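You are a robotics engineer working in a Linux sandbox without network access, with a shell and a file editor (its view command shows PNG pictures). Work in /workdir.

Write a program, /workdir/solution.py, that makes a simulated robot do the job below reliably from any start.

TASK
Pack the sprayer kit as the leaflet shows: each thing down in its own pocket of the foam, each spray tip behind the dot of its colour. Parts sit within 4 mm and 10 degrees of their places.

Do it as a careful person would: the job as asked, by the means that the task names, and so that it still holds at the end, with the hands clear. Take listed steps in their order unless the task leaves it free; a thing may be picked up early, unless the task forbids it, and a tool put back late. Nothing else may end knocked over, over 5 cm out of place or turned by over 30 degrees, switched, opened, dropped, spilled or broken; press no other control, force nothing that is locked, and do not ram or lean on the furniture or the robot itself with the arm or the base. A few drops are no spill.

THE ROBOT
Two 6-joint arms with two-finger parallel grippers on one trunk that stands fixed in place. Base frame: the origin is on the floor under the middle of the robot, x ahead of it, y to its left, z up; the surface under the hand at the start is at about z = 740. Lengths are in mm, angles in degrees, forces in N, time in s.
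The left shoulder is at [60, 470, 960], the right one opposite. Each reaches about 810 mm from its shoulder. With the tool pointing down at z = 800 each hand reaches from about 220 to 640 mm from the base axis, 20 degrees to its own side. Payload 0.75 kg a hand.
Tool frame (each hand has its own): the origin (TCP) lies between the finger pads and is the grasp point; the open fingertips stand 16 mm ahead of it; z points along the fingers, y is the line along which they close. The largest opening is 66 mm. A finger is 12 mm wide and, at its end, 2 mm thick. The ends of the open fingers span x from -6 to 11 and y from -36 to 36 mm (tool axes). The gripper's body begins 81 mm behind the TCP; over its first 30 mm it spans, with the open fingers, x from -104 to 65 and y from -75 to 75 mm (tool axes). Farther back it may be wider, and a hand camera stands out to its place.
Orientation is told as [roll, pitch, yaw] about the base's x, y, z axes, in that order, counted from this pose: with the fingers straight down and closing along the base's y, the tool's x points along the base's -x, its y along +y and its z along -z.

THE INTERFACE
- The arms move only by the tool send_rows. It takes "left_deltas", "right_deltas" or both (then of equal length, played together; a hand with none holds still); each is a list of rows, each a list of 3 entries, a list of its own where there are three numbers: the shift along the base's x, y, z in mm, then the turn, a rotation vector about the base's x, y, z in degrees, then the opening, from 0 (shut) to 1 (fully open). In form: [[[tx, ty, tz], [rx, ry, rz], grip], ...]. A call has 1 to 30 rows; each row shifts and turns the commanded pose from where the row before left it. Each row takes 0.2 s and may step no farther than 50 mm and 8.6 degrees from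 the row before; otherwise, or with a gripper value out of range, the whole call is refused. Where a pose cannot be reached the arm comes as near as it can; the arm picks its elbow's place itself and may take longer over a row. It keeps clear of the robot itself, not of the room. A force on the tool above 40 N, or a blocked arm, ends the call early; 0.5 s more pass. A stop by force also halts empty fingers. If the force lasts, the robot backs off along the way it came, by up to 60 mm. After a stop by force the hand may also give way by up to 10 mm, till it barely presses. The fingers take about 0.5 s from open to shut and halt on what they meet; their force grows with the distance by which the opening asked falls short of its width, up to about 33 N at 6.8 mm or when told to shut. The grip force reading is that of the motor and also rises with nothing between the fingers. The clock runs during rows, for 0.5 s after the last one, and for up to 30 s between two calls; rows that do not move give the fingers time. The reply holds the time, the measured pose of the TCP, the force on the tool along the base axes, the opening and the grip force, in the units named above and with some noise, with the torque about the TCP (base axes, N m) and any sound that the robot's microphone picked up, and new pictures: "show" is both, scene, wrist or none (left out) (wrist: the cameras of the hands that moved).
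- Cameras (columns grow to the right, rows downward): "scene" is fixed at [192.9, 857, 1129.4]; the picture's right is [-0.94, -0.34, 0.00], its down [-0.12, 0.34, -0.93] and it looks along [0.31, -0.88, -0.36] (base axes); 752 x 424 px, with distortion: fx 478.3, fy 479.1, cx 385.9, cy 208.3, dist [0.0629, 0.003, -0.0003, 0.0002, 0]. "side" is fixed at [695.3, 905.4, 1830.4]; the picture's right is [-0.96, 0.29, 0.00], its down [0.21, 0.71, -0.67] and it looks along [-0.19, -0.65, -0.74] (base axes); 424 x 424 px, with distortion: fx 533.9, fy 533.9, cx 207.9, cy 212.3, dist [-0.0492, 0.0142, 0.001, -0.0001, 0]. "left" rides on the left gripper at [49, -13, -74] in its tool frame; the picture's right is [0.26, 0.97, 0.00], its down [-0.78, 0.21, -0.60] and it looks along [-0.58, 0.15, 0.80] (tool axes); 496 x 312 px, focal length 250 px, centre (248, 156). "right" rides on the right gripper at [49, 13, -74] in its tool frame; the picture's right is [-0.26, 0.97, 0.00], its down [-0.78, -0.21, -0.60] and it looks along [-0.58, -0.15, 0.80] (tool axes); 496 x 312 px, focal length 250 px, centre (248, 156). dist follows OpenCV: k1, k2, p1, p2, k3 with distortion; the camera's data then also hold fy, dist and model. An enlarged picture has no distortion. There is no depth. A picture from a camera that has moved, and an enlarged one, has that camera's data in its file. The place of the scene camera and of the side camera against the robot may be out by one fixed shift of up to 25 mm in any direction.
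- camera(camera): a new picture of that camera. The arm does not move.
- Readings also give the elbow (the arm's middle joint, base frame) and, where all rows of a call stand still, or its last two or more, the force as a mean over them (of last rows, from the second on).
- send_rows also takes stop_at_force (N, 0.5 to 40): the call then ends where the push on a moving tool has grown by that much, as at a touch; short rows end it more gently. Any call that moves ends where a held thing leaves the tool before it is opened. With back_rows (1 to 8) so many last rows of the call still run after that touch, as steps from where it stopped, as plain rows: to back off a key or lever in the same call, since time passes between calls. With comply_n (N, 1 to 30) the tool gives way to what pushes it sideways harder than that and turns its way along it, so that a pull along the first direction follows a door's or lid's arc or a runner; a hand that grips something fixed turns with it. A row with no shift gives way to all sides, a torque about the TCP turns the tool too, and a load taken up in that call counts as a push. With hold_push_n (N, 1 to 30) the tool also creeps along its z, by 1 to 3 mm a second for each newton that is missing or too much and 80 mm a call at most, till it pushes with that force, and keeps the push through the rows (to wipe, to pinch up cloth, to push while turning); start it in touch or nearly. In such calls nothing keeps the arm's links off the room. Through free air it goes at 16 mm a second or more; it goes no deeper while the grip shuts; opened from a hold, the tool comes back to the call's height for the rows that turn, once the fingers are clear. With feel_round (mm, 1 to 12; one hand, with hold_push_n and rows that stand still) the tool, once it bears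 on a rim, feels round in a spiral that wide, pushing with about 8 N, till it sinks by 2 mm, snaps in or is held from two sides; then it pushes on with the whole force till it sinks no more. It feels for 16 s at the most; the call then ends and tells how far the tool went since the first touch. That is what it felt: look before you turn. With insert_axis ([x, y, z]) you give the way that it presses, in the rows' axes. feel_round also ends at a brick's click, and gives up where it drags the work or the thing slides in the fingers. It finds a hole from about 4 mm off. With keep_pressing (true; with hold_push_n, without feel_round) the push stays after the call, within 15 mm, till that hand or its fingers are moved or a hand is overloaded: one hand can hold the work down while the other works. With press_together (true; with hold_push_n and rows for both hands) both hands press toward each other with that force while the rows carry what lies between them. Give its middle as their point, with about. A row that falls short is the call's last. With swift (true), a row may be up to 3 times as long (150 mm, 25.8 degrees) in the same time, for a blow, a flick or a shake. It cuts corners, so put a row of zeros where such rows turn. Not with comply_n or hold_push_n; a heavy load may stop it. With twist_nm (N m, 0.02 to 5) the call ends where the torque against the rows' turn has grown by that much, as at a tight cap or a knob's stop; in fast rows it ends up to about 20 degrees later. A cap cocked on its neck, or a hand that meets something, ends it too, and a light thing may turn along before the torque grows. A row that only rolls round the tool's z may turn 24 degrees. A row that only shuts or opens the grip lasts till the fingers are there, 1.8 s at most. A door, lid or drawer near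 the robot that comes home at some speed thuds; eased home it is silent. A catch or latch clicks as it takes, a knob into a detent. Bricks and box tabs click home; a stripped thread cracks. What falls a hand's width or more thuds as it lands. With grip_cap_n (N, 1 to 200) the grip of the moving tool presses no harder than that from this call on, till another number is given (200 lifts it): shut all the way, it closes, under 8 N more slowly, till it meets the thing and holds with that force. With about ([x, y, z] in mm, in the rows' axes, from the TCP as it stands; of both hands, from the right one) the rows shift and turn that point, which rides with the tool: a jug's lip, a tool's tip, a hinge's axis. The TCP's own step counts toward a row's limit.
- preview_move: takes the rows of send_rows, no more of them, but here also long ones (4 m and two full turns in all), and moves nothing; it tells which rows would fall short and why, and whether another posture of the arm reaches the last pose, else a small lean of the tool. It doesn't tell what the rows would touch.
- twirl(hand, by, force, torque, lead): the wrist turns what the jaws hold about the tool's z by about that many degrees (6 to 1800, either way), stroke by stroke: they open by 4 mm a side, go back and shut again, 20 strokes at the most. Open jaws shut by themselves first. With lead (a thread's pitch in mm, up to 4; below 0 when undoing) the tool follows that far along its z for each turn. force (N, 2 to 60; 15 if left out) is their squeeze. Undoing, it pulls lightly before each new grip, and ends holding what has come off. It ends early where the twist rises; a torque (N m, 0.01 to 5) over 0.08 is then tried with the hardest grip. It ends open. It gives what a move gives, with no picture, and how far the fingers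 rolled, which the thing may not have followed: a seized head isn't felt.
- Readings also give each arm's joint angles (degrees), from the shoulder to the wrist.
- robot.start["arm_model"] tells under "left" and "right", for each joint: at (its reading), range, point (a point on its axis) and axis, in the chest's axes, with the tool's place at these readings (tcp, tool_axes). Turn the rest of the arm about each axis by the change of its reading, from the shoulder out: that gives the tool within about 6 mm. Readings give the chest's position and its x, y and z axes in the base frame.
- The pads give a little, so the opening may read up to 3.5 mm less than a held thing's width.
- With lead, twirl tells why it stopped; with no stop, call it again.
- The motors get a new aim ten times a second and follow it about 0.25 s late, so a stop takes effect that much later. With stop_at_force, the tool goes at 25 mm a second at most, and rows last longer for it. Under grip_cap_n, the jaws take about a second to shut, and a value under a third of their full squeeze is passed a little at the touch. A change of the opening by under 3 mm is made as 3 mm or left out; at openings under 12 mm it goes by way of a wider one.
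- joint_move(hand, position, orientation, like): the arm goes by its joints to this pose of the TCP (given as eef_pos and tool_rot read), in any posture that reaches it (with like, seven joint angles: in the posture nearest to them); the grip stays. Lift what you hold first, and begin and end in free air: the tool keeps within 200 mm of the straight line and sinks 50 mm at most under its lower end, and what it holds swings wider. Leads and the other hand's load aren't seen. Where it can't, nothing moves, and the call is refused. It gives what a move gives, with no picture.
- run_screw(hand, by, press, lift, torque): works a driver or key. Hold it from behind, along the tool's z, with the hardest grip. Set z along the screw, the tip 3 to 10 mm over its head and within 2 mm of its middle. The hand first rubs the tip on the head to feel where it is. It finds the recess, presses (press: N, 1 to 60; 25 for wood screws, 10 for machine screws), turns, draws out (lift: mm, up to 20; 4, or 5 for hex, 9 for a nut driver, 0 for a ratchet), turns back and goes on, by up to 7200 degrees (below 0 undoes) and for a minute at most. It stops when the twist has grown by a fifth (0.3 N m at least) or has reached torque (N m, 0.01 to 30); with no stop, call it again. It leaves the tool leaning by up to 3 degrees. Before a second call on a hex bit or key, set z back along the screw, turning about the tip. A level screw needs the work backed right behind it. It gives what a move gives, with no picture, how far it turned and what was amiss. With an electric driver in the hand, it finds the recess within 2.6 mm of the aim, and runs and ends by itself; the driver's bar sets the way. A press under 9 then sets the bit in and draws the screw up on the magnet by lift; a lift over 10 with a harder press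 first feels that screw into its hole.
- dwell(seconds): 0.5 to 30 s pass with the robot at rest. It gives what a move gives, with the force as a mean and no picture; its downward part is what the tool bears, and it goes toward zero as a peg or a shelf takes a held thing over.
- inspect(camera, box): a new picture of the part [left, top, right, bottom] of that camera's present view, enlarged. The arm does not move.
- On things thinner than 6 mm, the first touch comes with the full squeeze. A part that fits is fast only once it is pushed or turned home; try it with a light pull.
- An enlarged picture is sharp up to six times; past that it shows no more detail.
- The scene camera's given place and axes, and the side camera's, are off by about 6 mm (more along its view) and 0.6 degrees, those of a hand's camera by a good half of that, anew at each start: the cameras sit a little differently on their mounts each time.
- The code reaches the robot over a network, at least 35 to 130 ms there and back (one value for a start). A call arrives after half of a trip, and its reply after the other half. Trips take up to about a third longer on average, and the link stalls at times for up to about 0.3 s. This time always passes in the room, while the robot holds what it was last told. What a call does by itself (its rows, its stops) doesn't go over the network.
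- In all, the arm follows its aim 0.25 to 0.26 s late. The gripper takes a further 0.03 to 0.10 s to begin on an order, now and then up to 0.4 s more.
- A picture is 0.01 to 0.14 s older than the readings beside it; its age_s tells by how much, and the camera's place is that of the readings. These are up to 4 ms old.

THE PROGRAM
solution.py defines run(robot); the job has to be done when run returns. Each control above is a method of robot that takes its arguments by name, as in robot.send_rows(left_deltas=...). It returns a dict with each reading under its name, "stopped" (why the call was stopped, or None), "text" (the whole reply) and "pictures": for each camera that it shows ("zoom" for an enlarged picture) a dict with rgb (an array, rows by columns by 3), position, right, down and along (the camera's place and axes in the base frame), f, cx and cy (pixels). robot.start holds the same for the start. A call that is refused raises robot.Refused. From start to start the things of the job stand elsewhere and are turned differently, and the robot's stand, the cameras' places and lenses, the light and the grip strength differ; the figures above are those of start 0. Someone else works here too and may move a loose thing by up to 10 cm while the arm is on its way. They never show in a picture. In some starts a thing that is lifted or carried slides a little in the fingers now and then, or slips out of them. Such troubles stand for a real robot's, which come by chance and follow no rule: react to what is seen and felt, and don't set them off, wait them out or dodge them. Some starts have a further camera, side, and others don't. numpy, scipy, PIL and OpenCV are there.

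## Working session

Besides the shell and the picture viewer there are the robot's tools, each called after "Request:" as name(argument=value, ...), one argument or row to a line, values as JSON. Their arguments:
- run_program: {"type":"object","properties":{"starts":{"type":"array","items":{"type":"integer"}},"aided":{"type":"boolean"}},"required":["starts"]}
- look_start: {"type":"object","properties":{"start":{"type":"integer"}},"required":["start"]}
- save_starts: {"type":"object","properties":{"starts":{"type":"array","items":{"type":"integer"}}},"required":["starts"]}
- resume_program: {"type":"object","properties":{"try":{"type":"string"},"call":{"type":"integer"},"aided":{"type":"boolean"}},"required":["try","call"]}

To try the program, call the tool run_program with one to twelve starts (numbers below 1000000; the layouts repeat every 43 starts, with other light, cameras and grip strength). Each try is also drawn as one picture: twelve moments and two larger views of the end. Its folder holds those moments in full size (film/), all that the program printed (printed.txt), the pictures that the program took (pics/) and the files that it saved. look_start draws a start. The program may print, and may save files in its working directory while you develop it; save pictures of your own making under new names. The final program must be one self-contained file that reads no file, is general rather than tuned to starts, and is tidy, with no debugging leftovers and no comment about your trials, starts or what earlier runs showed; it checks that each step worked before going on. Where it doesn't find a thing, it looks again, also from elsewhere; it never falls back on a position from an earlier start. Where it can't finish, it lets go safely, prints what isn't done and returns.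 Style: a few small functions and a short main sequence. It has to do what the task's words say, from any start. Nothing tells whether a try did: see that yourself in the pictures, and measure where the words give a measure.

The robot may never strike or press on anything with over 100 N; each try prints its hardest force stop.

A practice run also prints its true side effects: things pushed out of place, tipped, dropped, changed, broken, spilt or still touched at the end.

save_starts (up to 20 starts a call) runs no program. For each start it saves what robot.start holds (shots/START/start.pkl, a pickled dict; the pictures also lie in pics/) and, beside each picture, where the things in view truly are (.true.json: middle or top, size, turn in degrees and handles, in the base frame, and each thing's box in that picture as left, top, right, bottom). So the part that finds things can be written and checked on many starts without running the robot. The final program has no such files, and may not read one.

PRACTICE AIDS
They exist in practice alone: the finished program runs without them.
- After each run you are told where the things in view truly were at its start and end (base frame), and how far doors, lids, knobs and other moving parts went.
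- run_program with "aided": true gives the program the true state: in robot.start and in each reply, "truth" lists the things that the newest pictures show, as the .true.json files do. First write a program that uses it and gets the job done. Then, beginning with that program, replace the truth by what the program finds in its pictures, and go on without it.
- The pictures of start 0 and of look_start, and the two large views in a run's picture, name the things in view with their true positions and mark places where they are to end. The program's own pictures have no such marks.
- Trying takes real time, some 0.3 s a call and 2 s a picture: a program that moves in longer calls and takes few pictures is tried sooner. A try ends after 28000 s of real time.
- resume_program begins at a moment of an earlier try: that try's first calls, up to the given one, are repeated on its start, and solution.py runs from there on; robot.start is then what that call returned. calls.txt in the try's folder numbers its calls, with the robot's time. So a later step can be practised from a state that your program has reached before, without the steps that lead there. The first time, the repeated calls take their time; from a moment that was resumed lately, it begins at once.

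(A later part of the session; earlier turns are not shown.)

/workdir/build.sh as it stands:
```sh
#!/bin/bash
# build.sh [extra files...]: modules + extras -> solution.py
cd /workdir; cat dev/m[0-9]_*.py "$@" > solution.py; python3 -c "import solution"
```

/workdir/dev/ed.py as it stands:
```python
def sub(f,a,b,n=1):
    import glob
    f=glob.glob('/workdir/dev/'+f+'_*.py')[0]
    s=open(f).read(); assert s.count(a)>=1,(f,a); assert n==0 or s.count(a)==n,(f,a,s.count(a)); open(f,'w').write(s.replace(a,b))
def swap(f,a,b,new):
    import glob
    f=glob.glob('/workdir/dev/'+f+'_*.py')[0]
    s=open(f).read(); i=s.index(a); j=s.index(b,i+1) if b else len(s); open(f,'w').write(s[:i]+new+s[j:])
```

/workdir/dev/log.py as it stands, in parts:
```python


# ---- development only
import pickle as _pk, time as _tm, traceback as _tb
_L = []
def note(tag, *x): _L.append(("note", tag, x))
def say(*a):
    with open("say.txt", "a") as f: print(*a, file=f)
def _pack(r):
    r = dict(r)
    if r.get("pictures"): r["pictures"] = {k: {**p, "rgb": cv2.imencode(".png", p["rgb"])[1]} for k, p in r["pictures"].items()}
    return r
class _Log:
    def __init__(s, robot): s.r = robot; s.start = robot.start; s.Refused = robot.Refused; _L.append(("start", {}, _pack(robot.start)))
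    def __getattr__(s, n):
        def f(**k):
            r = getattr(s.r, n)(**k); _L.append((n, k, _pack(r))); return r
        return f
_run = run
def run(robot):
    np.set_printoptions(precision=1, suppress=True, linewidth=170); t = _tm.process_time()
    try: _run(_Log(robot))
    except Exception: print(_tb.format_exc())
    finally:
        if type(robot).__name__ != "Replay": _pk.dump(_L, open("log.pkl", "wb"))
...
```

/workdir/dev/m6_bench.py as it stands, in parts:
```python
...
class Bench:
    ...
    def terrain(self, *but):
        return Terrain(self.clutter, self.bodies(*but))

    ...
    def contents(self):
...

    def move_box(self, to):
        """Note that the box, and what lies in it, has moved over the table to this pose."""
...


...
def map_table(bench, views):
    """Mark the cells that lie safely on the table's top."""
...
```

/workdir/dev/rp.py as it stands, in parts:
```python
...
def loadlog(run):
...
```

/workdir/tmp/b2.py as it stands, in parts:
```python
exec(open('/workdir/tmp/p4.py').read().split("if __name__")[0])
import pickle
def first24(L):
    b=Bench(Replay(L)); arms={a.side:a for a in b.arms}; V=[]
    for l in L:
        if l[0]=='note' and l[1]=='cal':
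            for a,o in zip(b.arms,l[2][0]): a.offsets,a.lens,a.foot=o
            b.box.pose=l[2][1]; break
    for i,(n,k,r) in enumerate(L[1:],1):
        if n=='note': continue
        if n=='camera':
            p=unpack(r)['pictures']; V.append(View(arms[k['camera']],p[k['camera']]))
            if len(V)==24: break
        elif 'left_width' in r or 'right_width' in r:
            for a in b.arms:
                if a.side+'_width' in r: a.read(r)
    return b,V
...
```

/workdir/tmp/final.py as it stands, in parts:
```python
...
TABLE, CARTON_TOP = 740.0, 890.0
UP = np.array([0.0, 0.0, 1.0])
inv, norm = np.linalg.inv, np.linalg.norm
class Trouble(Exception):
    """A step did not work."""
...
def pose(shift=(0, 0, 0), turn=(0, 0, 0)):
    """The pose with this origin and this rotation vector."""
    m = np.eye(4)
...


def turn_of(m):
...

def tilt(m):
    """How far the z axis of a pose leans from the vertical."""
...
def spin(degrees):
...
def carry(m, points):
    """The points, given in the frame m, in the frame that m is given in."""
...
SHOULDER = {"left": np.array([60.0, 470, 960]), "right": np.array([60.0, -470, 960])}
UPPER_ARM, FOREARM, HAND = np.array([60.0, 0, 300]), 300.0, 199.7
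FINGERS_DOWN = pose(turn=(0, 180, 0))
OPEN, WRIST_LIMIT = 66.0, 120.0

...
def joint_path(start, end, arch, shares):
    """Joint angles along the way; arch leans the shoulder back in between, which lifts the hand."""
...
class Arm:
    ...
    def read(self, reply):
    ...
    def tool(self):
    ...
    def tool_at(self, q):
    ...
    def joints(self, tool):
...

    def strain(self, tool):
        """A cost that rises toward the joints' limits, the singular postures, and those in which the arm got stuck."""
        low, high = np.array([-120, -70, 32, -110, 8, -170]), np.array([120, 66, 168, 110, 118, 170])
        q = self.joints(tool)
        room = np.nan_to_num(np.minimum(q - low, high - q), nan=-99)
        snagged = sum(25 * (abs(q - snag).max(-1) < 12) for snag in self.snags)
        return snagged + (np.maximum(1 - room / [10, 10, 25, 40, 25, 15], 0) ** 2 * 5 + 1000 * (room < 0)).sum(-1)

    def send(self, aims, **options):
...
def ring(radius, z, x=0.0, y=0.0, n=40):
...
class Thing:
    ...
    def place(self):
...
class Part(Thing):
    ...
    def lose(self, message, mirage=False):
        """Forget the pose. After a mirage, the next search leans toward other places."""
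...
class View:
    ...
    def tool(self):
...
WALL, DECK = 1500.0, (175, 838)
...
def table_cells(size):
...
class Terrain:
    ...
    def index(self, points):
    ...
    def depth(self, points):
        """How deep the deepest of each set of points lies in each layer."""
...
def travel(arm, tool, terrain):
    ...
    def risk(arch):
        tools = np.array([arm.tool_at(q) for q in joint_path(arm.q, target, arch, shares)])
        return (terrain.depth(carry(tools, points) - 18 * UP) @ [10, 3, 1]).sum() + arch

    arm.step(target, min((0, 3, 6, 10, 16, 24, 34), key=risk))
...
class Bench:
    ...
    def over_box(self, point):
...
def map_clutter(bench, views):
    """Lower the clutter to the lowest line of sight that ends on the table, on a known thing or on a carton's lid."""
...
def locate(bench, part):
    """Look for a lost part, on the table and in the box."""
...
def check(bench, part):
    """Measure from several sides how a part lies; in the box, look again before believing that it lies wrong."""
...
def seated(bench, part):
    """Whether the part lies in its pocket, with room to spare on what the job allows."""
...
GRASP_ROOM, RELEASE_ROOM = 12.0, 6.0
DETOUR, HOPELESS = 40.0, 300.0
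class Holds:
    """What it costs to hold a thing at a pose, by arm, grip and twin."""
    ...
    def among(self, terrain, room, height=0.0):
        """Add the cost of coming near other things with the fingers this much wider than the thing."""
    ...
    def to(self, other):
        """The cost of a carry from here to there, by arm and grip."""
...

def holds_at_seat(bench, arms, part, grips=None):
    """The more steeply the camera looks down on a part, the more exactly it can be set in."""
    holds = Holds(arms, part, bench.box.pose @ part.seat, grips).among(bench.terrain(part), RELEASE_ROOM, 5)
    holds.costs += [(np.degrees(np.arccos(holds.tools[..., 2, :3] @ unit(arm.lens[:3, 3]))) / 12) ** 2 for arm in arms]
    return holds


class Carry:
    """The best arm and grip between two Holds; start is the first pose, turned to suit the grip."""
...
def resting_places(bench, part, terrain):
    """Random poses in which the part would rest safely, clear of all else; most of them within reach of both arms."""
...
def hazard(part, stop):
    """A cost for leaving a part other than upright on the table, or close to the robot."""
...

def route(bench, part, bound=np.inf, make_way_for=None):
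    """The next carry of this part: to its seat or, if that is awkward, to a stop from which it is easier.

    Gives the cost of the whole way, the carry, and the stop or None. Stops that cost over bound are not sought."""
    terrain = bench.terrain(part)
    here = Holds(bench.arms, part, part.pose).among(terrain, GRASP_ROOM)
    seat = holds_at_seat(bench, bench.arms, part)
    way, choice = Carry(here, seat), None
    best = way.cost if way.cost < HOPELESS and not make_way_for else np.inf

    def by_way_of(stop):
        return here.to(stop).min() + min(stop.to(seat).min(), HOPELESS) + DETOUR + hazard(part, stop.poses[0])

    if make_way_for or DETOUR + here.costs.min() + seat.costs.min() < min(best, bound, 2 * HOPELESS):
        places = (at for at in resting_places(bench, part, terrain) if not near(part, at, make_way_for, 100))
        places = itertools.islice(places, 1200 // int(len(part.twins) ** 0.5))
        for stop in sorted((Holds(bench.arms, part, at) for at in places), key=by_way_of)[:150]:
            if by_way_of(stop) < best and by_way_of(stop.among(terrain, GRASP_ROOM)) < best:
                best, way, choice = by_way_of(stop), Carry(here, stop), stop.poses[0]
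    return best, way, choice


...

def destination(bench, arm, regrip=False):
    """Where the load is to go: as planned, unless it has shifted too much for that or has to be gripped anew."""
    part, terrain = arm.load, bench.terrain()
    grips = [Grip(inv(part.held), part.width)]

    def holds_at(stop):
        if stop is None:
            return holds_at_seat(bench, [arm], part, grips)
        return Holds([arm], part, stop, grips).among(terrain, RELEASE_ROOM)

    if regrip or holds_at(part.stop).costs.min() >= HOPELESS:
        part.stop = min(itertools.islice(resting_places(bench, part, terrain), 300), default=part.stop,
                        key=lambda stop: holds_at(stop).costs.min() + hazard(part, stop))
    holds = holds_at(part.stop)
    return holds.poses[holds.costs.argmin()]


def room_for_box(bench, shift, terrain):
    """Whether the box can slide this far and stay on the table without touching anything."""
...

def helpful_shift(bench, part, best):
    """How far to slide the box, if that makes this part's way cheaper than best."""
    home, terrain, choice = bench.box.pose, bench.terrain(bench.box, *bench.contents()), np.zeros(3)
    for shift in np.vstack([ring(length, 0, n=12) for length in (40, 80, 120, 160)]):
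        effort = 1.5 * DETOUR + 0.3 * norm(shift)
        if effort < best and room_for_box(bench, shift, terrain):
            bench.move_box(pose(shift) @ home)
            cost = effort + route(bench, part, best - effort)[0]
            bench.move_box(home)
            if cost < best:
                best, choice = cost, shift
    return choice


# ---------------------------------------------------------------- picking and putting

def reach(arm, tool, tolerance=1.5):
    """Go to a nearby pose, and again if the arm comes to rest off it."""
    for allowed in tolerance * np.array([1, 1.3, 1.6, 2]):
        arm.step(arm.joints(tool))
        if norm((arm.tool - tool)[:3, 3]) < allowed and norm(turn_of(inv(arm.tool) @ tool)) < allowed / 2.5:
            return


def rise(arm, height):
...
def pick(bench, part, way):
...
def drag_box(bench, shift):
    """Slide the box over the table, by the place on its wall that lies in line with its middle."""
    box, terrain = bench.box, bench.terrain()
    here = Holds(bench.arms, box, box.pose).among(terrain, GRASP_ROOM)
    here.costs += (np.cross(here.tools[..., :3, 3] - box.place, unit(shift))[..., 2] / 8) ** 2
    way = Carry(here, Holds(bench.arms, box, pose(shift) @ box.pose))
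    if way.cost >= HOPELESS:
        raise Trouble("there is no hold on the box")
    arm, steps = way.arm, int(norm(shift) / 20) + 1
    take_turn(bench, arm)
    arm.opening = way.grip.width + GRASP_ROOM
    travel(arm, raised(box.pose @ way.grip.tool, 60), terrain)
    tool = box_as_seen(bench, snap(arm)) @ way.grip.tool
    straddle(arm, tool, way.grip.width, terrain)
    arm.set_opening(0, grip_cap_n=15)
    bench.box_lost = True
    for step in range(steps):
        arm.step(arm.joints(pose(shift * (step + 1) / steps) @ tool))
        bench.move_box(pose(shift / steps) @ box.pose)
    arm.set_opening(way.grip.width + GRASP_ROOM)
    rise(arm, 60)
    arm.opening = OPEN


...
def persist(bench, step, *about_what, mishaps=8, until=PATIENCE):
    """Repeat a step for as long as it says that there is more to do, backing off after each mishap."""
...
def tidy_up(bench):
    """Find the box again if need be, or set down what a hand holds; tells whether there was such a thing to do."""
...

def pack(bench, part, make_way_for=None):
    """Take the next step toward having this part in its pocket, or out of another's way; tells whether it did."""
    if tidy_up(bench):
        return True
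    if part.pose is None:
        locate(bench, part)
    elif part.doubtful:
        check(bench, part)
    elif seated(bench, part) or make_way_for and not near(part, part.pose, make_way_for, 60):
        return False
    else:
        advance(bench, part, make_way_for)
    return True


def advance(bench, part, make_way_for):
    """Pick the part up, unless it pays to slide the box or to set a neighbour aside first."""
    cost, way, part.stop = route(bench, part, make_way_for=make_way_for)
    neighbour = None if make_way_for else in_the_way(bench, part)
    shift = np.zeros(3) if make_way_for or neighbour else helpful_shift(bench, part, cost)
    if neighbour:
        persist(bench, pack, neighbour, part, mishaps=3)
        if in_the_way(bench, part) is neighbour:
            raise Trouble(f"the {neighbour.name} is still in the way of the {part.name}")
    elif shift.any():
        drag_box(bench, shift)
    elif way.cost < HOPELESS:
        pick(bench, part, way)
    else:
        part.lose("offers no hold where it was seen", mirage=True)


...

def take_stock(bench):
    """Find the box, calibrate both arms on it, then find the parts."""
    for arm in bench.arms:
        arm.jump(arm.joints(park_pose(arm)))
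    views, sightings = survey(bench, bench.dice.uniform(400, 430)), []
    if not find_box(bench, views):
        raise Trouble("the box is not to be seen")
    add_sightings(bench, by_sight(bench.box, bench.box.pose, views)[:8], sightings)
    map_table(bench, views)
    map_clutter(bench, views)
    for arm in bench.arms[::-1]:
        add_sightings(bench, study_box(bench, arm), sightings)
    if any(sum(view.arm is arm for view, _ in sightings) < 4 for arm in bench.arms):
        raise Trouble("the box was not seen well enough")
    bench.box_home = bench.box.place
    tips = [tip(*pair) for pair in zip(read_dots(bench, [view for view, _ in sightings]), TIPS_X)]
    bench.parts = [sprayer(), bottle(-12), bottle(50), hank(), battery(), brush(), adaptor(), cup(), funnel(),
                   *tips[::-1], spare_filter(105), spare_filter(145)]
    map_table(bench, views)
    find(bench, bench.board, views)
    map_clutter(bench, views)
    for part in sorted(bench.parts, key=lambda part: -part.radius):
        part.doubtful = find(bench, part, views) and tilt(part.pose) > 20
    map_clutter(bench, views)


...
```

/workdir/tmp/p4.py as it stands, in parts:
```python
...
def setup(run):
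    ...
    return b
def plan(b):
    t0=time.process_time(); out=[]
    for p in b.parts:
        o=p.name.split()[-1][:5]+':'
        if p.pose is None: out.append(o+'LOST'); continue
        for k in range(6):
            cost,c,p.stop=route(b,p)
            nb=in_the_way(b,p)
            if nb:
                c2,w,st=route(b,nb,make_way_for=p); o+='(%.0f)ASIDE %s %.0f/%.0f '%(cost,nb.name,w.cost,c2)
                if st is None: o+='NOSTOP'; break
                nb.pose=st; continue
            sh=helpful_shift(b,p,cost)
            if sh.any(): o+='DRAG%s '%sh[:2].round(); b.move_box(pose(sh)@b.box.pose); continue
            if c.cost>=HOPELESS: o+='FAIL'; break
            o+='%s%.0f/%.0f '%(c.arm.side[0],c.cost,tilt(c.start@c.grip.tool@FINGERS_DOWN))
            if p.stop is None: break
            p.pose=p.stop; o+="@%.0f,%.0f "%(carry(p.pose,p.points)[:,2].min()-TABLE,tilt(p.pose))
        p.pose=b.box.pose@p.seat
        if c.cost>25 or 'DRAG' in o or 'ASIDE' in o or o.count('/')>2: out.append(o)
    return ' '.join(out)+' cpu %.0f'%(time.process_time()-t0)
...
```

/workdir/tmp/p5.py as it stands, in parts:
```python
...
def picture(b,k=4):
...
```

```bash
cd /workdir && cat > tmp/b6.py <<'E'
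exec(open('/workdir/tmp/b2.py').read().split("if __name__=='__main__':\n  out")[0])
exec(open('/workdir/tmp/p5.py').read().split("if __name__")[0].split("def picture")[1].join(["def picture",""]))
r='038_start230'
b=setup(r); b2,V=first24(loadlog(r)); map_table(b,V)
b.move_box(pose((-34.6,20,0))@b.box.pose)
for p in b.parts[:3]: p.pose=b.box.pose@p.seat
p=b.parts[3]; terrain=b.terrain(p)
cv2.imwrite('tmp/m.png',picture(b,6))
here=Holds(b.arms,p,p.pose); print('here raw',here.costs.min((1,2))); here.among(terrain,GRASP_ROOM); print('here',here.costs.min((1,2)))
seat=holds_at_seat(b,b.arms,p); print('seat',seat.costs.min((1,2)), here.to(seat).min(1), (b.box.pose@p.seat)[:3,3])
home=b.box.pose; terrain=b.terrain(b.box,*b.contents())
for shift in np.vstack([ring(length, 0, n=12) for length in (40, 80, 120, 160)]):
    ok=room_for_box(b,shift,terrain); keep=[q.pose for q in b.parts]
    b.move_box(pose(shift)@home); seat=holds_at_seat(b,b.arms,p); 
    if seat.costs.min()<300 or ok: print(shift[:2],ok,seat.costs.min((1,2)),here.to(seat).min(1))
    b.box.pose=home
    for q,k in zip(b.parts,keep): q.pose=k
E
python3 tmp/b6.py; grep -o "stopped.*\|Stopped.*" runs/038_start230/printed.txt | head -3; grep -v "^ " runs/038_start230/say.txt | sed -n 24,60p | cut -c1-130
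```

```text
stopped: stopped in row 18 (right hand): the arm was blocked (upper arm on something outside); the commanded pose is now the measured one
stopped: stopped in row 19 (right hand): the arm was blocked (upper arm on something outside); the commanded pose is now the measured one
battery left cost 78 total 78 lean 23  None
brush left cost 4806 total inf lean 90  None
drag [-34.6  20.    0. ] left cost 2 [ 61.6 132.5  65.3]
brush left cost 10 total 10 lean 35  None
adaptor right cost 1 total 45 lean 20 ('stop', array([444., -30., 740.]), 0) None
adaptor left cost 5 total 5 lean 21  None
cup right cost 0 total 43 lean 5 ('stop', array([440., -50., 740.]), 0) None
TROUBLE the cup is not where it was 
cup right cost 0 total 43 lean 4 ('stop', array([428., -32., 740.]), 0) None
cup left cost 3 total 3 lean 25  None
funnel right cost 3 total 45 lean 30 ('stop', array([450., -34., 740.]), 0) None
funnel left cost 3 total 3 lean 25  None
grey tip right cost 0 total 43 lean 5 ('stop', array([430., -44., 740.]), 0) None
grey tip left cost 3 total 3 lean 25  None
green tip right cost 0 total 43 lean 5 ('stop', array([422., -34., 740.]), 0) None
green tip left cost 3 total 3 lean 20  None
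red tip right cost 0 total 43 lean 10 ('stop', array([426., -34., 740.]), 0) None
red tip left cost 3 total 3 lean 20  None
filter right cost 5 total 48 lean 41 ('stop', array([436., -44., 740.]), 0) None
filter left cost 3 total 3 lean 25  None
filter right cost 2 total 44 lean 25 ('stop', array([424., -44., 740.]), 0) None
TROUBLE the filter needs a second look 
filter right cost 2 total 45 lean 25 ('stop', array([452., -46., 740.]), 0) None
filter left cost 4 total 4 lean 25  None
cable hank left cost 519 total 563 lean 49 ('stop', array([550., 542., 740.]), 0) None
drag [ -0. -40.   0.] left cost 2 [177.5  13.4  65.3]
cable hank left cost 4 total 4 lean 19  None
drag [  68.5 -121.4    0. ] left cost 0 [177.5 105.   64.5]Traceback (most recent call last):
  File "/workdir/tmp/b6.py", line 2, in <module>
    exec(open('/workdir/tmp/p5.py').read().split("if __name__")[0].split("def picture")[1].join(["def picture",""]))
         ~~~~~~~~~~~~~~~~~~~~~~~~~~~~~~~~~~~~~~~~~~~~~~~~~~~~~~~~~~~~~~~~~~~~~~~~~~~~~~^^^
IndexError: list index out of range
```

View /workdir/tmp/m.png

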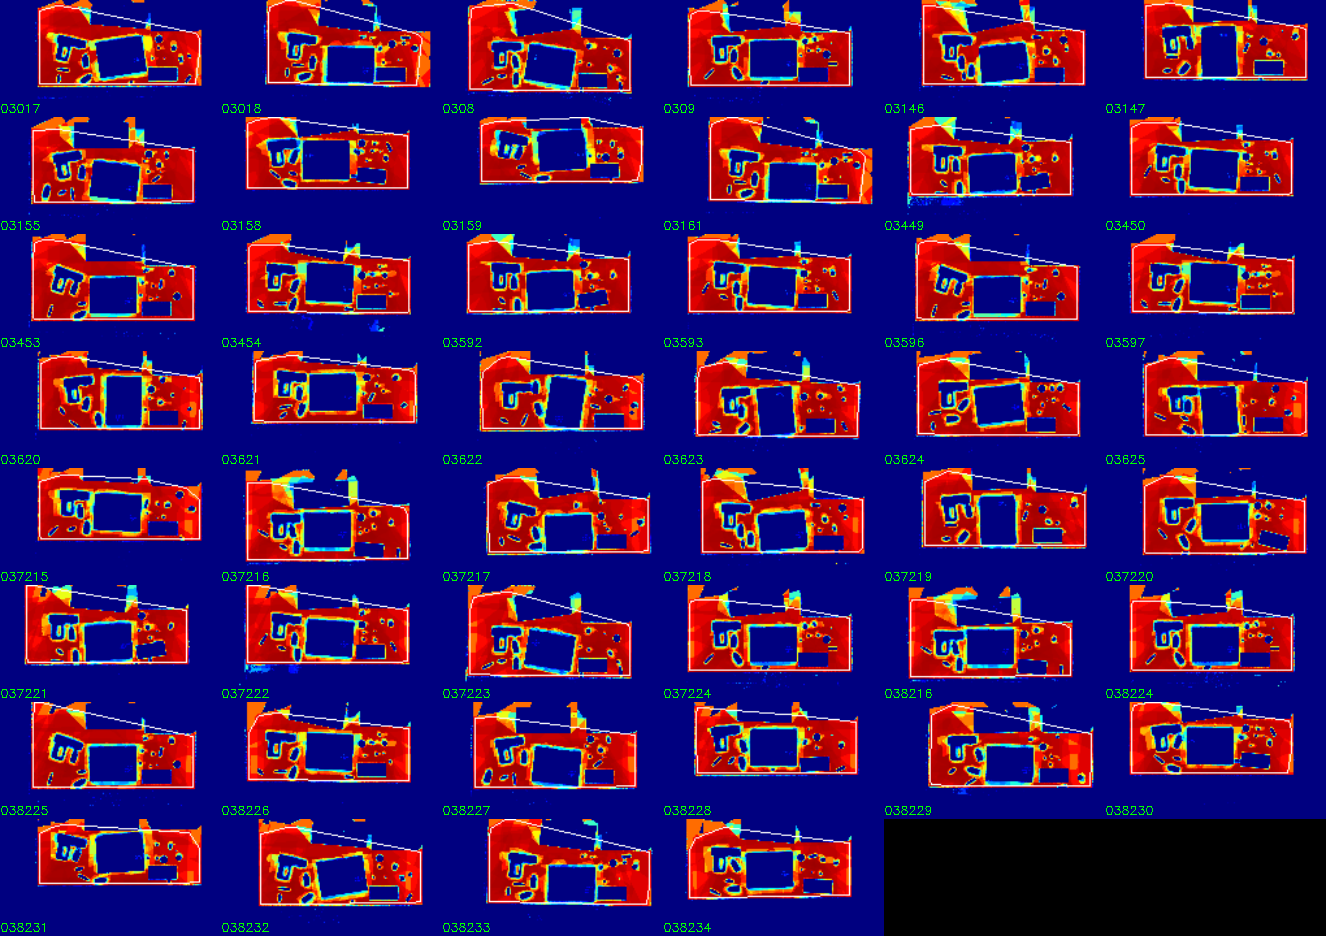

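```bash
cd /workdir && python3 - <<'E'
s=open('tmp/p5.py').read(); pic=s[s.index('def picture'):s.index('if __name__==')]
t=open('tmp/b2.py').read(); f24=t[t.index('def first24'):t.index("if __name__=='__main__'")]
p=open('tmp/p4.py').read(); p=p[:p.index("if __name__")]
open('dev/pl.py','w').write(p+f24+pic)
s=open('tmp/b6.py').read().split('\n'); open('tmp/b6.py','w').write("exec(open('/workdir/dev/pl.py').read())\n"+'\n'.join(s[2:]))
E
python3 tmp/b6.py
```

```text
here raw [   0.   9283.87]
here [   0.   9283.87]
seat [1016.64 9285.1 ] [ 1023.47 18569.77] [620.11 139.53 769.  ]
[40.  0.] True [2195.08 9285.1 ] [ 4824.58 18569.77]
[ 0. 40.] False [  13.78 9285.1 ] [   15.35 18569.77]
[-20.    34.64] False [   5.68 9285.1 ] [    6.83 18569.77]
[-34.64  20.  ] False [   6.96 9285.1 ] [    7.92 18569.77]
[-40.   0.] False [   4.62 9285.1 ] [    5.69 18569.77]
[-34.64 -20.  ] True [   9.64 9285.1 ] [   11.2  18569.77]
[-20.   -34.64] False [  68.45 9285.1 ] [   70.49 18569.77]
[ 34.64 -20.  ] True [2192.47 9285.1 ] [ 4827.26 18569.77]
[ 0. 80.] False [   7.53 9285.1 ] [    8.68 18569.77]
[-40.    69.28] False [   3.05 9285.1 ] [    3.56 18569.77]
[-69.28  40.  ] False [   4.55 9285.1 ] [    5.06 18569.77]
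[-80.   0.] False [   3.02 9285.1 ] [    3.53 18569.77]
[-69.28 -40.  ] False [   5.14 5257.99] [    5.94 15652.19]
[-40.   -69.28] False [  17.28 4231.5 ] [   18.85 14625.7 ]
[  0. 120.] False [   4.95 9285.1 ] [    5.75 18569.77]
[-60.   103.92] False [   3.02 9285.1 ] [    3.52 18569.77]
[-103.92   60.  ] False [   4.55 9285.19] [    5.06 18570.21]
[-120.    0.] False [   3.02 8867.67] [    3.52 18569.77]
[-103.92  -60.  ] False [   4.61 2529.95] [    5.12 11852.46]
[ -60.   -103.92] False [  17.16 3058.79] [   18.72 12381.31]
[  0. 160.] False [   3.82 9285.1 ] [    4.36 18569.77]
[-80.   138.56] False [   3.02 9286.23] [    3.52 18570.42]
[-138.56   80.  ] False [   4.55 9287.76] [    5.06 18572.05]
[-160.    0.] False [   3.02 2533.06] [    3.52 11855.58]
[-138.56  -80.  ] False [ 6.08 12.97] [   6.59 9298.4 ]
[ -80.   -138.56] False [66.25 70.36] [  68.29 9356.27]
```

View /workdir/tmp/m.png

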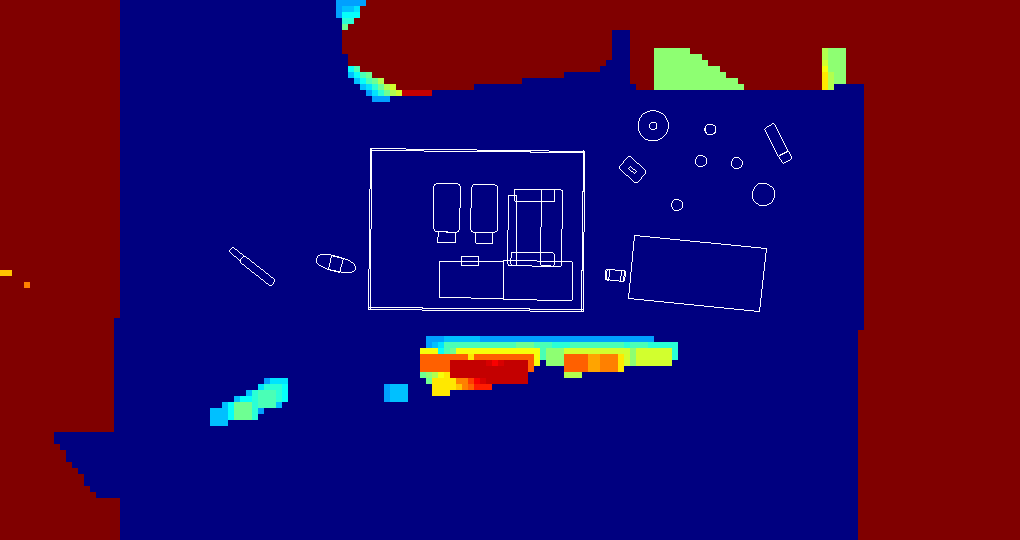

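```bash
cd /workdir && cat > tmp/e1.py <<'E'
exec(open('/workdir/dev/rp.py').read())
for f in sorted(glob.glob('runs/03[678]*/log.pkl')):
    r=f.split('/')[1]; L=loadlog(r); out={'left':[],'right':[]}
    for n,a,rep in L[1:]:
        if n=='send_rows':
            s='left' if 'left_deltas' in a else 'right'
            out[s].append(abs(rep[s+'_elbow'][1])-470)
    print(r[9:],{s:(int(max(o)),int((np.array(o)>70).sum())) for s,o in out.items()},end=' | ')
E
python3 tmp/e1.py; grep -n "class Thing" -A48 dev/m2_shapes.py; grep -n "^def ring" -A6 dev/m2_shapes.py
```

```text
20 {'left': (65, 0), 'right': (73, 5)} | 21 {'left': (66, 0), 'right': (68, 0)} | 22 {'left': (67, 0), 'right': (66, 0)} | 23 {'left': (66, 0), 'right': (66, 0)} | 24 {'left': (67, 0), 'right': (68, 0)} | 25 {'left': (67, 0), 'right': (66, 0)} | 215 {'left': (86, 1), 'right': (65, 0)} | 216 {'left': (64, 0), 'right': (66, 0)} | 217 {'left': (66, 0), 'right': (84, 4)} | 218 {'left': (87, 1), 'right': (66, 0)} | 219 {'left': (65, 0), 'right': (86, 1)} | 220 {'left': (66, 0), 'right': (69, 0)} | 221 {'left': (87, 1), 'right': (67, 0)} | 222 {'left': (86, 1), 'right': (65, 0)} | 223 {'left': (66, 0), 'right': (65, 0)} | 224 {'left': (66, 0), 'right': (67, 0)} | 216 {'left': (65, 0), 'right': (67, 0)} | 224 {'left': (76, 2), 'right': (66, 0)} | 225 {'left': (87, 1), 'right': (66, 0)} | 226 {'left': (68, 0), 'right': (67, 0)} | 227 {'left': (67, 0), 'right': (67, 0)} | 228 {'left': (86, 1), 'right': (66, 0)} | 229 {'left': (64, 0), 'right': (67, 0)} | 230 {'left': (67, 0), 'right': (104, 2)} | 231 {'left': (113, 3), 'right': (66, 0)} | 232 {'left': (86, 1), 'right': (66, 0)} | 233 {'left': (67, 0), 'right': (86, 1)} | 234 {'left': (65, 0), 'right': (66, 0)} | 58:def ring(radius, z, x=0.0, y=0.0, n=40):
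59-    a = np.arange(n) * 2 * np.pi / n
60-    return np.c_[x + radius * np.cos(a), y + radius * np.sin(a), np.full(n, z)]
61-
62-
63-def lathe(*profile):
64-    """Points of a body of revolution about z, from (radius, z) pairs."""
```

```bash
cd /workdir && cat dev/m3_kit.py | sed -n 1,75p
```

```text
# ---------------------------------------------------------------- the kit

FOAM, RIM = 37.0, 64.0
TIP_COLOURS, TIPS_X, DOTS_Y = ("red", "green", "grey"), (94, 124, 154), -36.5
SAME = np.eye(4)
ANY_SPIN = [spin(a) for a in range(0, 360, 15)]
UPRIGHT, ROLLED, TOPPLED, FLIPPED, REVERSED = (0, 0, 0), (90, 0, 0), (0, 90, 0), (0, 180, 0), (0, 0, 180)


class Thing:
    """Something rigid. Its pose is None until it is found.

    twins are the turns that leave it the same; rests are those in which it can lie, the usual one first."""

    def __init__(self, name, solids, grips=(), marks=(), twins=(SAME,), rests=(UPRIGHT,), spacing=1.5):
        self.name, self.solids, self.grips, self.marks = name, solids, grips, list(marks)
        self.twins, self.spacing, self.pose, self.mirages = np.array(twins), spacing, None, []
        self.colour, self.points = solids[0].colour, np.vstack([solid.points for solid in solids])
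        self.coloured = [solid for solid in solids if solid.colour != "light"]
        self.skin = np.vstack([solid.skin(8) for solid in solids])
        self.middle = (self.points.min(0) + self.points.max(0)) / 2
        self.radius = norm(self.points - self.middle, axis=1).max()
        turned = [pose(turn=turn) @ pose(-self.middle) for turn in rests]
        self.rests = [raised(m, -carry(m, self.points)[:, 2].min()) for m in turned]

    @property
    def place(self):
        return carry(self.pose, [self.middle])[0]


class Part(Thing):
    """A thing to pack. seat is its place in the box; lookalikes are turns that only a close look can tell.

    It is set in lead mm toward the box's y, and is surely in its pocket from leeway mm above its seat on."""

    def __init__(self, name, seat, *shape, squeeze=200, lookalikes=(), lead=0, leeway=None, **more):
        super().__init__(name, *shape, **more)
        self.seat, self.depth, self.squeeze, self.lead = pose(seat), FOAM - seat[2], squeeze, lead
        self.leeway = leeway or max(0.45 * self.depth, self.depth - 12)
        self.lookalikes = [about(self.middle, turn) for turn in lookalikes]
        self.last_place, self.doubtful, self.checked = np.array([450, 0, TABLE]), False, False
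        self.tries, self.losses = 0, 0

    def lose(self, message, mirage=False):
        """Forget the pose. After a mirage, the next search leans toward other places."""
        self.mirages += [self.place] * mirage
        self.last_place, self.pose, self.losses = self.place, None, self.losses + 1
        raise Trouble(f"the {self.name} {message}")


class Grip:
    """A pose of the tool in a thing's frame, the thing's width there, and how unwelcome it is."""

    def __init__(self, tool, width, cost=0.0):
        self.tool, self.width, self.cost = tool, width, cost


def pinches(point, width, depth, yaws, cost=0.0, steepest=50):
    """Grips that close on this point at every pitch; the fingertips end depth below it."""
    grips = []
    for yaw, pitch in itertools.product(yaws, range(-steepest, steepest + 1, 5)):
        bite = max((depth - 6 * abs(np.sin(np.radians(pitch)))) / np.cos(np.radians(pitch)), 1.5)
        tool = pose(point) @ spin(yaw) @ pose(turn=(0, 180 + pitch, 0)) @ pose((0, 0, bite - FINGERTIP))
        grips.append(Grip(tool, width, cost))
    return grips


def turned_about(height, turn, grips):
    """These grips, turned about the point at this height in a thing."""
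    return [Grip(about((0, 0, height), turn) @ grip.tool, grip.width, grip.cost) for grip in grips]


def either_end(height, grips):
    return grips + turned_about(height / 2, FLIPPED, grips)
```

```bash
cd /workdir && python3 - <<'E'
exec(open('dev/ed.py').read())
# elbow
sub('m1','OPEN, WRIST_LIMIT = 66.0, 120.0','OPEN, WRIST_LIMIT, ELBOW_ROOM = 66.0, 120.0, 82.0')
sub('m1','''    def strain(self, tool):
        """A cost that rises toward the joints' limits, the singular postures, and those in which the arm got stuck."""
        low, high = np.array([-120, -70, 32, -110, 8, -170]), np.array([120, 66, 168, 110, 118, 170])
        q = self.joints(tool)
        room = np.nan_to_num(np.minimum(q - low, high - q), nan=-99)
        snagged = sum(25 * (abs(q - snag).max(-1) < 12) for snag in self.snags)
        return snagged + (np.maximum(1 - room / [10, 10, 25, 40, 25, 15], 0) ** 2 * 5 + 1000 * (room < 0)).sum(-1)
''','''    def elbow_room(self, q):
        """How much farther the elbow may stand out to the side, where there can be a wall."""
        waist, lean = np.radians(q[..., :1]), np.radians(q[..., 1:2])
        ahead = UPPER_ARM[0] * np.cos(lean) + UPPER_ARM[2] * np.sin(lean)
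        return ELBOW_ROOM - ahead * np.sin(waist) * np.sign(SHOULDER[self.side][1])

    def strain(self, tool):
        """A cost that rises toward the joints' limits, the singular postures, and those in which the arm got stuck."""
        low, high = np.array([-120, -70, 32, -110, 8, -170]), np.array([120, 66, 168, 110, 118, 170])
        q = self.joints(tool)
        room = np.nan_to_num(np.concatenate([np.minimum(q - low, high - q), self.elbow_room(q)], -1), nan=-99)
        snagged = sum(25 * (abs(q - snag).max(-1) < 12) for snag in self.snags)
        return snagged + (np.maximum(1 - room / [10, 10, 25, 40, 25, 15, 12], 0) ** 2 * 5 + 1000 * (room < 0)).sum(-1)
''')
sub('m5','''        tools = np.array([arm.tool_at(q) for q in joint_path(arm.q, target, arch, shares)])
        return (terrain.depth(carry(tools, points) - 18 * UP) @ [10, 3, 1]).sum() + arch
''','''        path = joint_path(arm.q, target, arch, shares)
        depths = terrain.depth(carry(np.array([arm.tool_at(q) for q in path]), points) - 18 * UP)
        return (depths @ [10, 3, 1]).sum() - 20 * arm.elbow_room(path).clip(max=0).sum() + arch
''')
# planning
sub('m8','''def holds_at_seat(''','''def holds_where_it_lies(bench, thing, *gone):
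    return Holds(bench.arms, thing, thing.pose).among(bench.terrain(thing, *gone), GRASP_ROOM)


def holds_at_seat(''')
swap('m8','def route(','def destination(','''class Zone:
    """A convex stretch of the table that is to be clear of loose parts."""

    def __init__(self, points, margin):
        self.sides = ConvexHull(points[:, :2]).equations - [0, 0, margin]

    def takes_in(self, part, at, margin=0.0):
        return (carry(at, part.skin)[:, :2] @ self.sides[:, :2].T + self.sides[:, 2]).max(1).min() < margin

    def occupants(self, bench):
        return [part for part in bench.parts
                if part.pose is not None and self.takes_in(part, part.pose) and not seated(bench, part)]


def elbow_room_of(part):
    return Zone(carry(part.pose, part.points), 90)


def lane(bench, shift):
    """Where the box passes if it is slid this far."""
    corners = carry(bench.box.pose, bench.box.points)
    return Zone(np.vstack([corners, corners + shift]), 4)


def route(bench, part, bound=np.inf, out_of=None):
    """The next carry of this part: to its seat or, if that is awkward or a zone is to be left, to a stop.

    Gives the cost of the whole way, the carry, and the stop or None. Stops that cost over bound are not sought."""
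    terrain, here, seat = bench.terrain(part), holds_where_it_lies(bench, part), holds_at_seat(bench, bench.arms, part)
    way, choice = Carry(here, seat), None
    best = way.cost if way.cost < HOPELESS and not out_of else np.inf

    def by_way_of(stop):
        return here.to(stop).min() + min(stop.to(seat).min(), HOPELESS) + DETOUR + hazard(part, stop.poses[0])

    if out_of or DETOUR + here.costs.min() + seat.costs.min() < min(best, bound, 2 * HOPELESS):
        places = (at for at in resting_places(bench, part, terrain) if not (out_of and out_of.takes_in(part, at, 25)))
        places = itertools.islice(places, 1200 // int(len(part.twins) ** 0.5))
        for stop in sorted((Holds(bench.arms, part, at) for at in places), key=by_way_of)[:150]:
            if by_way_of(stop) < best and by_way_of(stop.among(terrain, GRASP_ROOM)) < best:
                best, way, choice = by_way_of(stop), Carry(here, stop), stop.poses[0]
    return best, way, choice


def in_the_way(bench, part):
    """The loose neighbour, if there is one, that makes this part so hard to grip that it is worth setting aside."""
    seat = holds_at_seat(bench, bench.arms, part)

    def effort(other):
        here = holds_where_it_lies(bench, part, other)
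        cost = min(here.to(seat).min(), here.costs.min() + 2 * DETOUR + min(seat.costs.min(), HOPELESS))
        return cost + (DETOUR + holds_where_it_lies(bench, other).costs.min() if other else 0)

    return min([None] + [other for other in surroundings(part).occupants(bench) if other is not part], key=effort)


''')
sub('m8','def elbow_room_of(part)','def surroundings(part)')
swap('m8','def helpful_shift(',None,'''def helpful_shift(bench, part, best):
    """How far to slide the box, if that, with clearing its lane, makes this part's way cheaper than best."""
    terrain, choice, inside = bench.terrain(bench.box, *bench.parts), np.zeros(3), bench.contents()
    poses = {thing: thing.pose for thing in [bench.box] + bench.parts}

    def blocking(shift):
        return [other for other in lane(bench, shift).occupants(bench) if other not in inside]

    def effort(shift):
        return DETOUR * (1.5 + 2 * len(blocking(shift))) + 0.3 * norm(shift)

    for shift in sorted(np.vstack([ring(length, 0, n=12) for length in (40, 80, 120, 160)]), key=effort):
        cost = effort(shift)
        if cost < best and room_for_box(bench, shift, terrain):
            for other in set(blocking(shift)) - {part}:
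                other.pose = None
            bench.move_box(pose(shift) @ bench.box.pose)
            cost += route(bench, part, best - cost)[0]
            for thing, at in poses.items():
                thing.pose = at
            if cost < best:
                best, choice = cost, shift
    return choice
''')
swap('m9','def pack(','def take_stock(','''def pack(bench, part, out_of=None):
    """Take the next step toward having this part in its pocket, or out of a zone; tells whether there was one."""
    if tidy_up(bench):
        return True
    if part.pose is None:
        locate(bench, part)
    elif part.doubtful:
        check(bench, part)
    elif seated(bench, part) or out_of and not out_of.takes_in(part, part.pose):
        return False
    else:
        advance(bench, part, out_of)
    return True


def set_aside(bench, part, zone):
    persist(bench, pack, part, zone, mishaps=3)
    if part in zone.occupants(bench):
        raise Trouble(f"the {part.name} is still in the way")


def slide_box(bench, shift):
    """Clear the box's lane of one part or, if it is clear, drag the box."""
    blocking = in_lane(bench, shift)
    if blocking:
        set_aside(bench, blocking[0], lane(bench, shift))
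    else:
        drag_box(bench, shift)


def advance(bench, part, out_of):
    """Pick the part up, unless it pays to slide the box or to set a neighbour aside first."""
    cost, way, part.stop = route(bench, part, out_of=out_of)
    say(part.name, way.arm.side, "cost %.0f total %.0f lean %.0f" % (way.cost, cost, tilt(way.start @ way.grip.tool @ FINGERS_DOWN)), "" if part.stop is None else ("stop", part.stop[:3, 3], round(tilt(part.stop))), "aside" if out_of else "")  # DEV
    neighbour = None if out_of else in_the_way(bench, part)
    shift = np.zeros(3) if out_of or neighbour else helpful_shift(bench, part, cost)
    if neighbour:
        set_aside(bench, neighbour, surroundings(part))
    elif shift.any():
        slide_box(bench, shift)
    elif way.cost < HOPELESS and cost < np.inf:
        pick(bench, part, way)
    elif holds_where_it_lies(bench, part).costs.min() < HOPELESS:
        raise Trouble(f"there is no way to carry the {part.name}")
    else:
        part.lose("offers no hold where it was seen", mirage=True)


def return_box(bench):
    """Slide the box back to where it stood."""
    if tidy_up(bench):
        return True
    if norm(bench.box_home - bench.box.place) < 25:
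        return False
    slide_box(bench, bench.box_home - bench.box.place)
    return True


''')
sub('m8','''    def blocking(shift):
        return [other for other in lane(bench, shift).occupants(bench) if other not in inside]

''','')
sub('m8','len(blocking(shift))','len(in_lane(bench, shift))')
sub('m8','set(blocking(shift))','set(in_lane(bench, shift))')
sub('m8','''    terrain, choice, inside = bench.terrain(bench.box, *bench.parts), np.zeros(3), bench.contents()
''','''    terrain, choice = bench.terrain(bench.box, *bench.parts), np.zeros(3)
''')
sub('m8','''def route(''','''def in_lane(bench, shift):
    return [part for part in lane(bench, shift).occupants(bench) if not bench.over_box(part.place)]


def route(''')
sub('m9','''    here = Holds(bench.arms, box, box.pose).among(terrain, GRASP_ROOM)
''','''    here = Holds(bench.arms, box, box.pose).among(terrain, GRASP_ROOM)
''')
s=open('dev/pl.py').read()
i=s.index('def plan('); j=s.index('def first24')
s=s[:i]+'''def remap(run):
    b=setup(run); b2,V=first24(loadlog(run)); near=(abs(table_cells(10))<=[740,560]).all(2); b.clutter=np.where(near,TABLE+280,WALL)
    map_table(b,V); map_clutter(b,V); return b
def plan(b):
    t0=time.process_time(); out=[]
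    for p in b.parts:
        o=p.name.split()[-1][:5]+':'
        if p.pose is None: out.append(o+'LOST'); continue
        for k in range(9):
            cost,c,p.stop=route(b,p)
            nb=in_the_way(b,p); zone=surroundings(p)
            if not nb:
                sh=helpful_shift(b,p,cost)
                if sh.any():
                    if in_lane(b,sh): nb,zone=in_lane(b,sh)[0],lane(b,sh); o+='LANE%s'%sh[:2].round()
                    else: o+='DRAG%s '%sh[:2].round(); b.move_box(pose(sh)@b.box.pose); continue
            if nb:
                c2,w,st=route(b,nb,out_of=zone); o+='(%.0f)ASIDE %s %.0f/%.0f '%(cost,nb.name,w.cost,c2)
                if st is None: o+='NOSTOP'; break
                nb.pose=st; continue
            if c.cost>=HOPELESS: o+='FAIL'; break
            o+='%s%.0f/%.0f '%(c.arm.side[0],c.cost,tilt(c.start@c.grip.tool@FINGERS_DOWN))
            if p.stop is None: break
            p.pose=p.stop; o+="@%.0f,%.0f "%(carry(p.pose,p.points)[:,2].min()-TABLE,tilt(p.pose))
        else: o+='ENDLESS'
        p.pose=b.box.pose@p.seat
        if c.cost>25 or 'DRAG' in o or 'ASIDE' in o or o.count('/')>2: out.append(o)
    return ' '.join(out)+' cpu %.0f'%(time.process_time()-t0)
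'''+s[j:]
open('dev/pl.py','w').write(s)
open('tmp/p6.py','w').write('''exec(open('/workdir/dev/pl.py').read())
for r in sys.argv[1:]: print(r,plan(remap(r)),flush=True)
''')
E
./final.sh tmp/final.py; export OMP_NUM_THREADS=1 OPENBLAS_NUM_THREADS=1; (python3 tmp/p6.py 038_start231 031_start59 > tmp/o1.txt 2>&1 &  python3 tmp/p6.py 038_start230 031_start58 > tmp/o2.txt 2>&1; wait); cat tmp/o1.txt tmp/o2.txt
```

```text
once: ['run']
never read: set()
1724 lines; blank runs: [] sections [3, 3, 3, 3, 3, 3, 3, 3, 3, 3, 3, 3]
038_start231 spray:LANE[-40.  69.](inf)ASIDE bottle 7/54 DRAG[-40.  69.] l50/33  bottl:DRAG[ 35. -20.] l2/20 @0,0 r4/35  adapt:r33/25  cpu 42
031_start59 spray:LANE[-69.  40.](inf)ASIDE bottle 211/256 DRAG[-69.  40.] l52/33  cpu 30
038_start230 spray:DRAG[-35.  20.] l2/3 @0,3 l14/37  hank:DRAG[-40.   0.] l6/25  batte:r5/35 @59,0 l67/35  cpu 51
031_start58 spray:DRAG[-35.  20.] l2/3 @0,3 l14/37  hank:DRAG[-40.   0.] l6/30  batte:r11/40 @37,0 l65/35  cpu 47
```

```bash
cd /workdir && python3 - <<'E'
exec(open('dev/ed.py').read())
sub('m9','elif way.cost < HOPELESS and cost < np.inf:','elif way.cost < HOPELESS:')
E
cat > tmp/p7.py <<'E'
exec(open('/workdir/dev/pl.py').read())
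runs={}
for f in sorted(glob.glob('runs/03[0-9]*/log.pkl')):
    r=f.split('/')[1]; runs[int(r[9:])%43]=r
rng=np.random.default_rng(int(sys.argv[1]))
for k in rng.permutation(sorted(runs)):
    b=remap(runs[k]); x0=b.box.place
    dx=int(np.clip(rng.integers(-6,9),(440-x0[0])/10,(640-x0[0])/10)); dy=int(np.clip(rng.integers(-8,9),(-110-x0[1])/10,(90-x0[1])/10)); flip=rng.integers(2)
    for t in [b.box,b.board]+b.parts:
        if t.pose is not None: t.pose=pose((10*dx,10*dy,0))@t.pose
    M=np.float32([[1,0,dy],[0,1,dx]])
    b.clutter=cv2.warpAffine(b.clutter,M,b.clutter.shape[::-1],flags=0,borderMode=cv2.BORDER_REPLICATE); b.bare=cv2.warpAffine(b.bare.astype(np.uint8),M,b.bare.shape[::-1],flags=0)>0
    b.box.pose=b.box.pose@spin(180*flip)
    print(runs[k],dx,dy,flip,b.box.place[:2].round(),round(turn_of(b.box.pose)[2]),plan(b),flush=True)
E
./build.sh dev/log.py; OMP_NUM_THREADS=1 OPENBLAS_NUM_THREADS=1 nohup python3 tmp/p7.py 1 > tmp/s1.txt 2>&1 &
sleep 1
```

```text
(no output)
```

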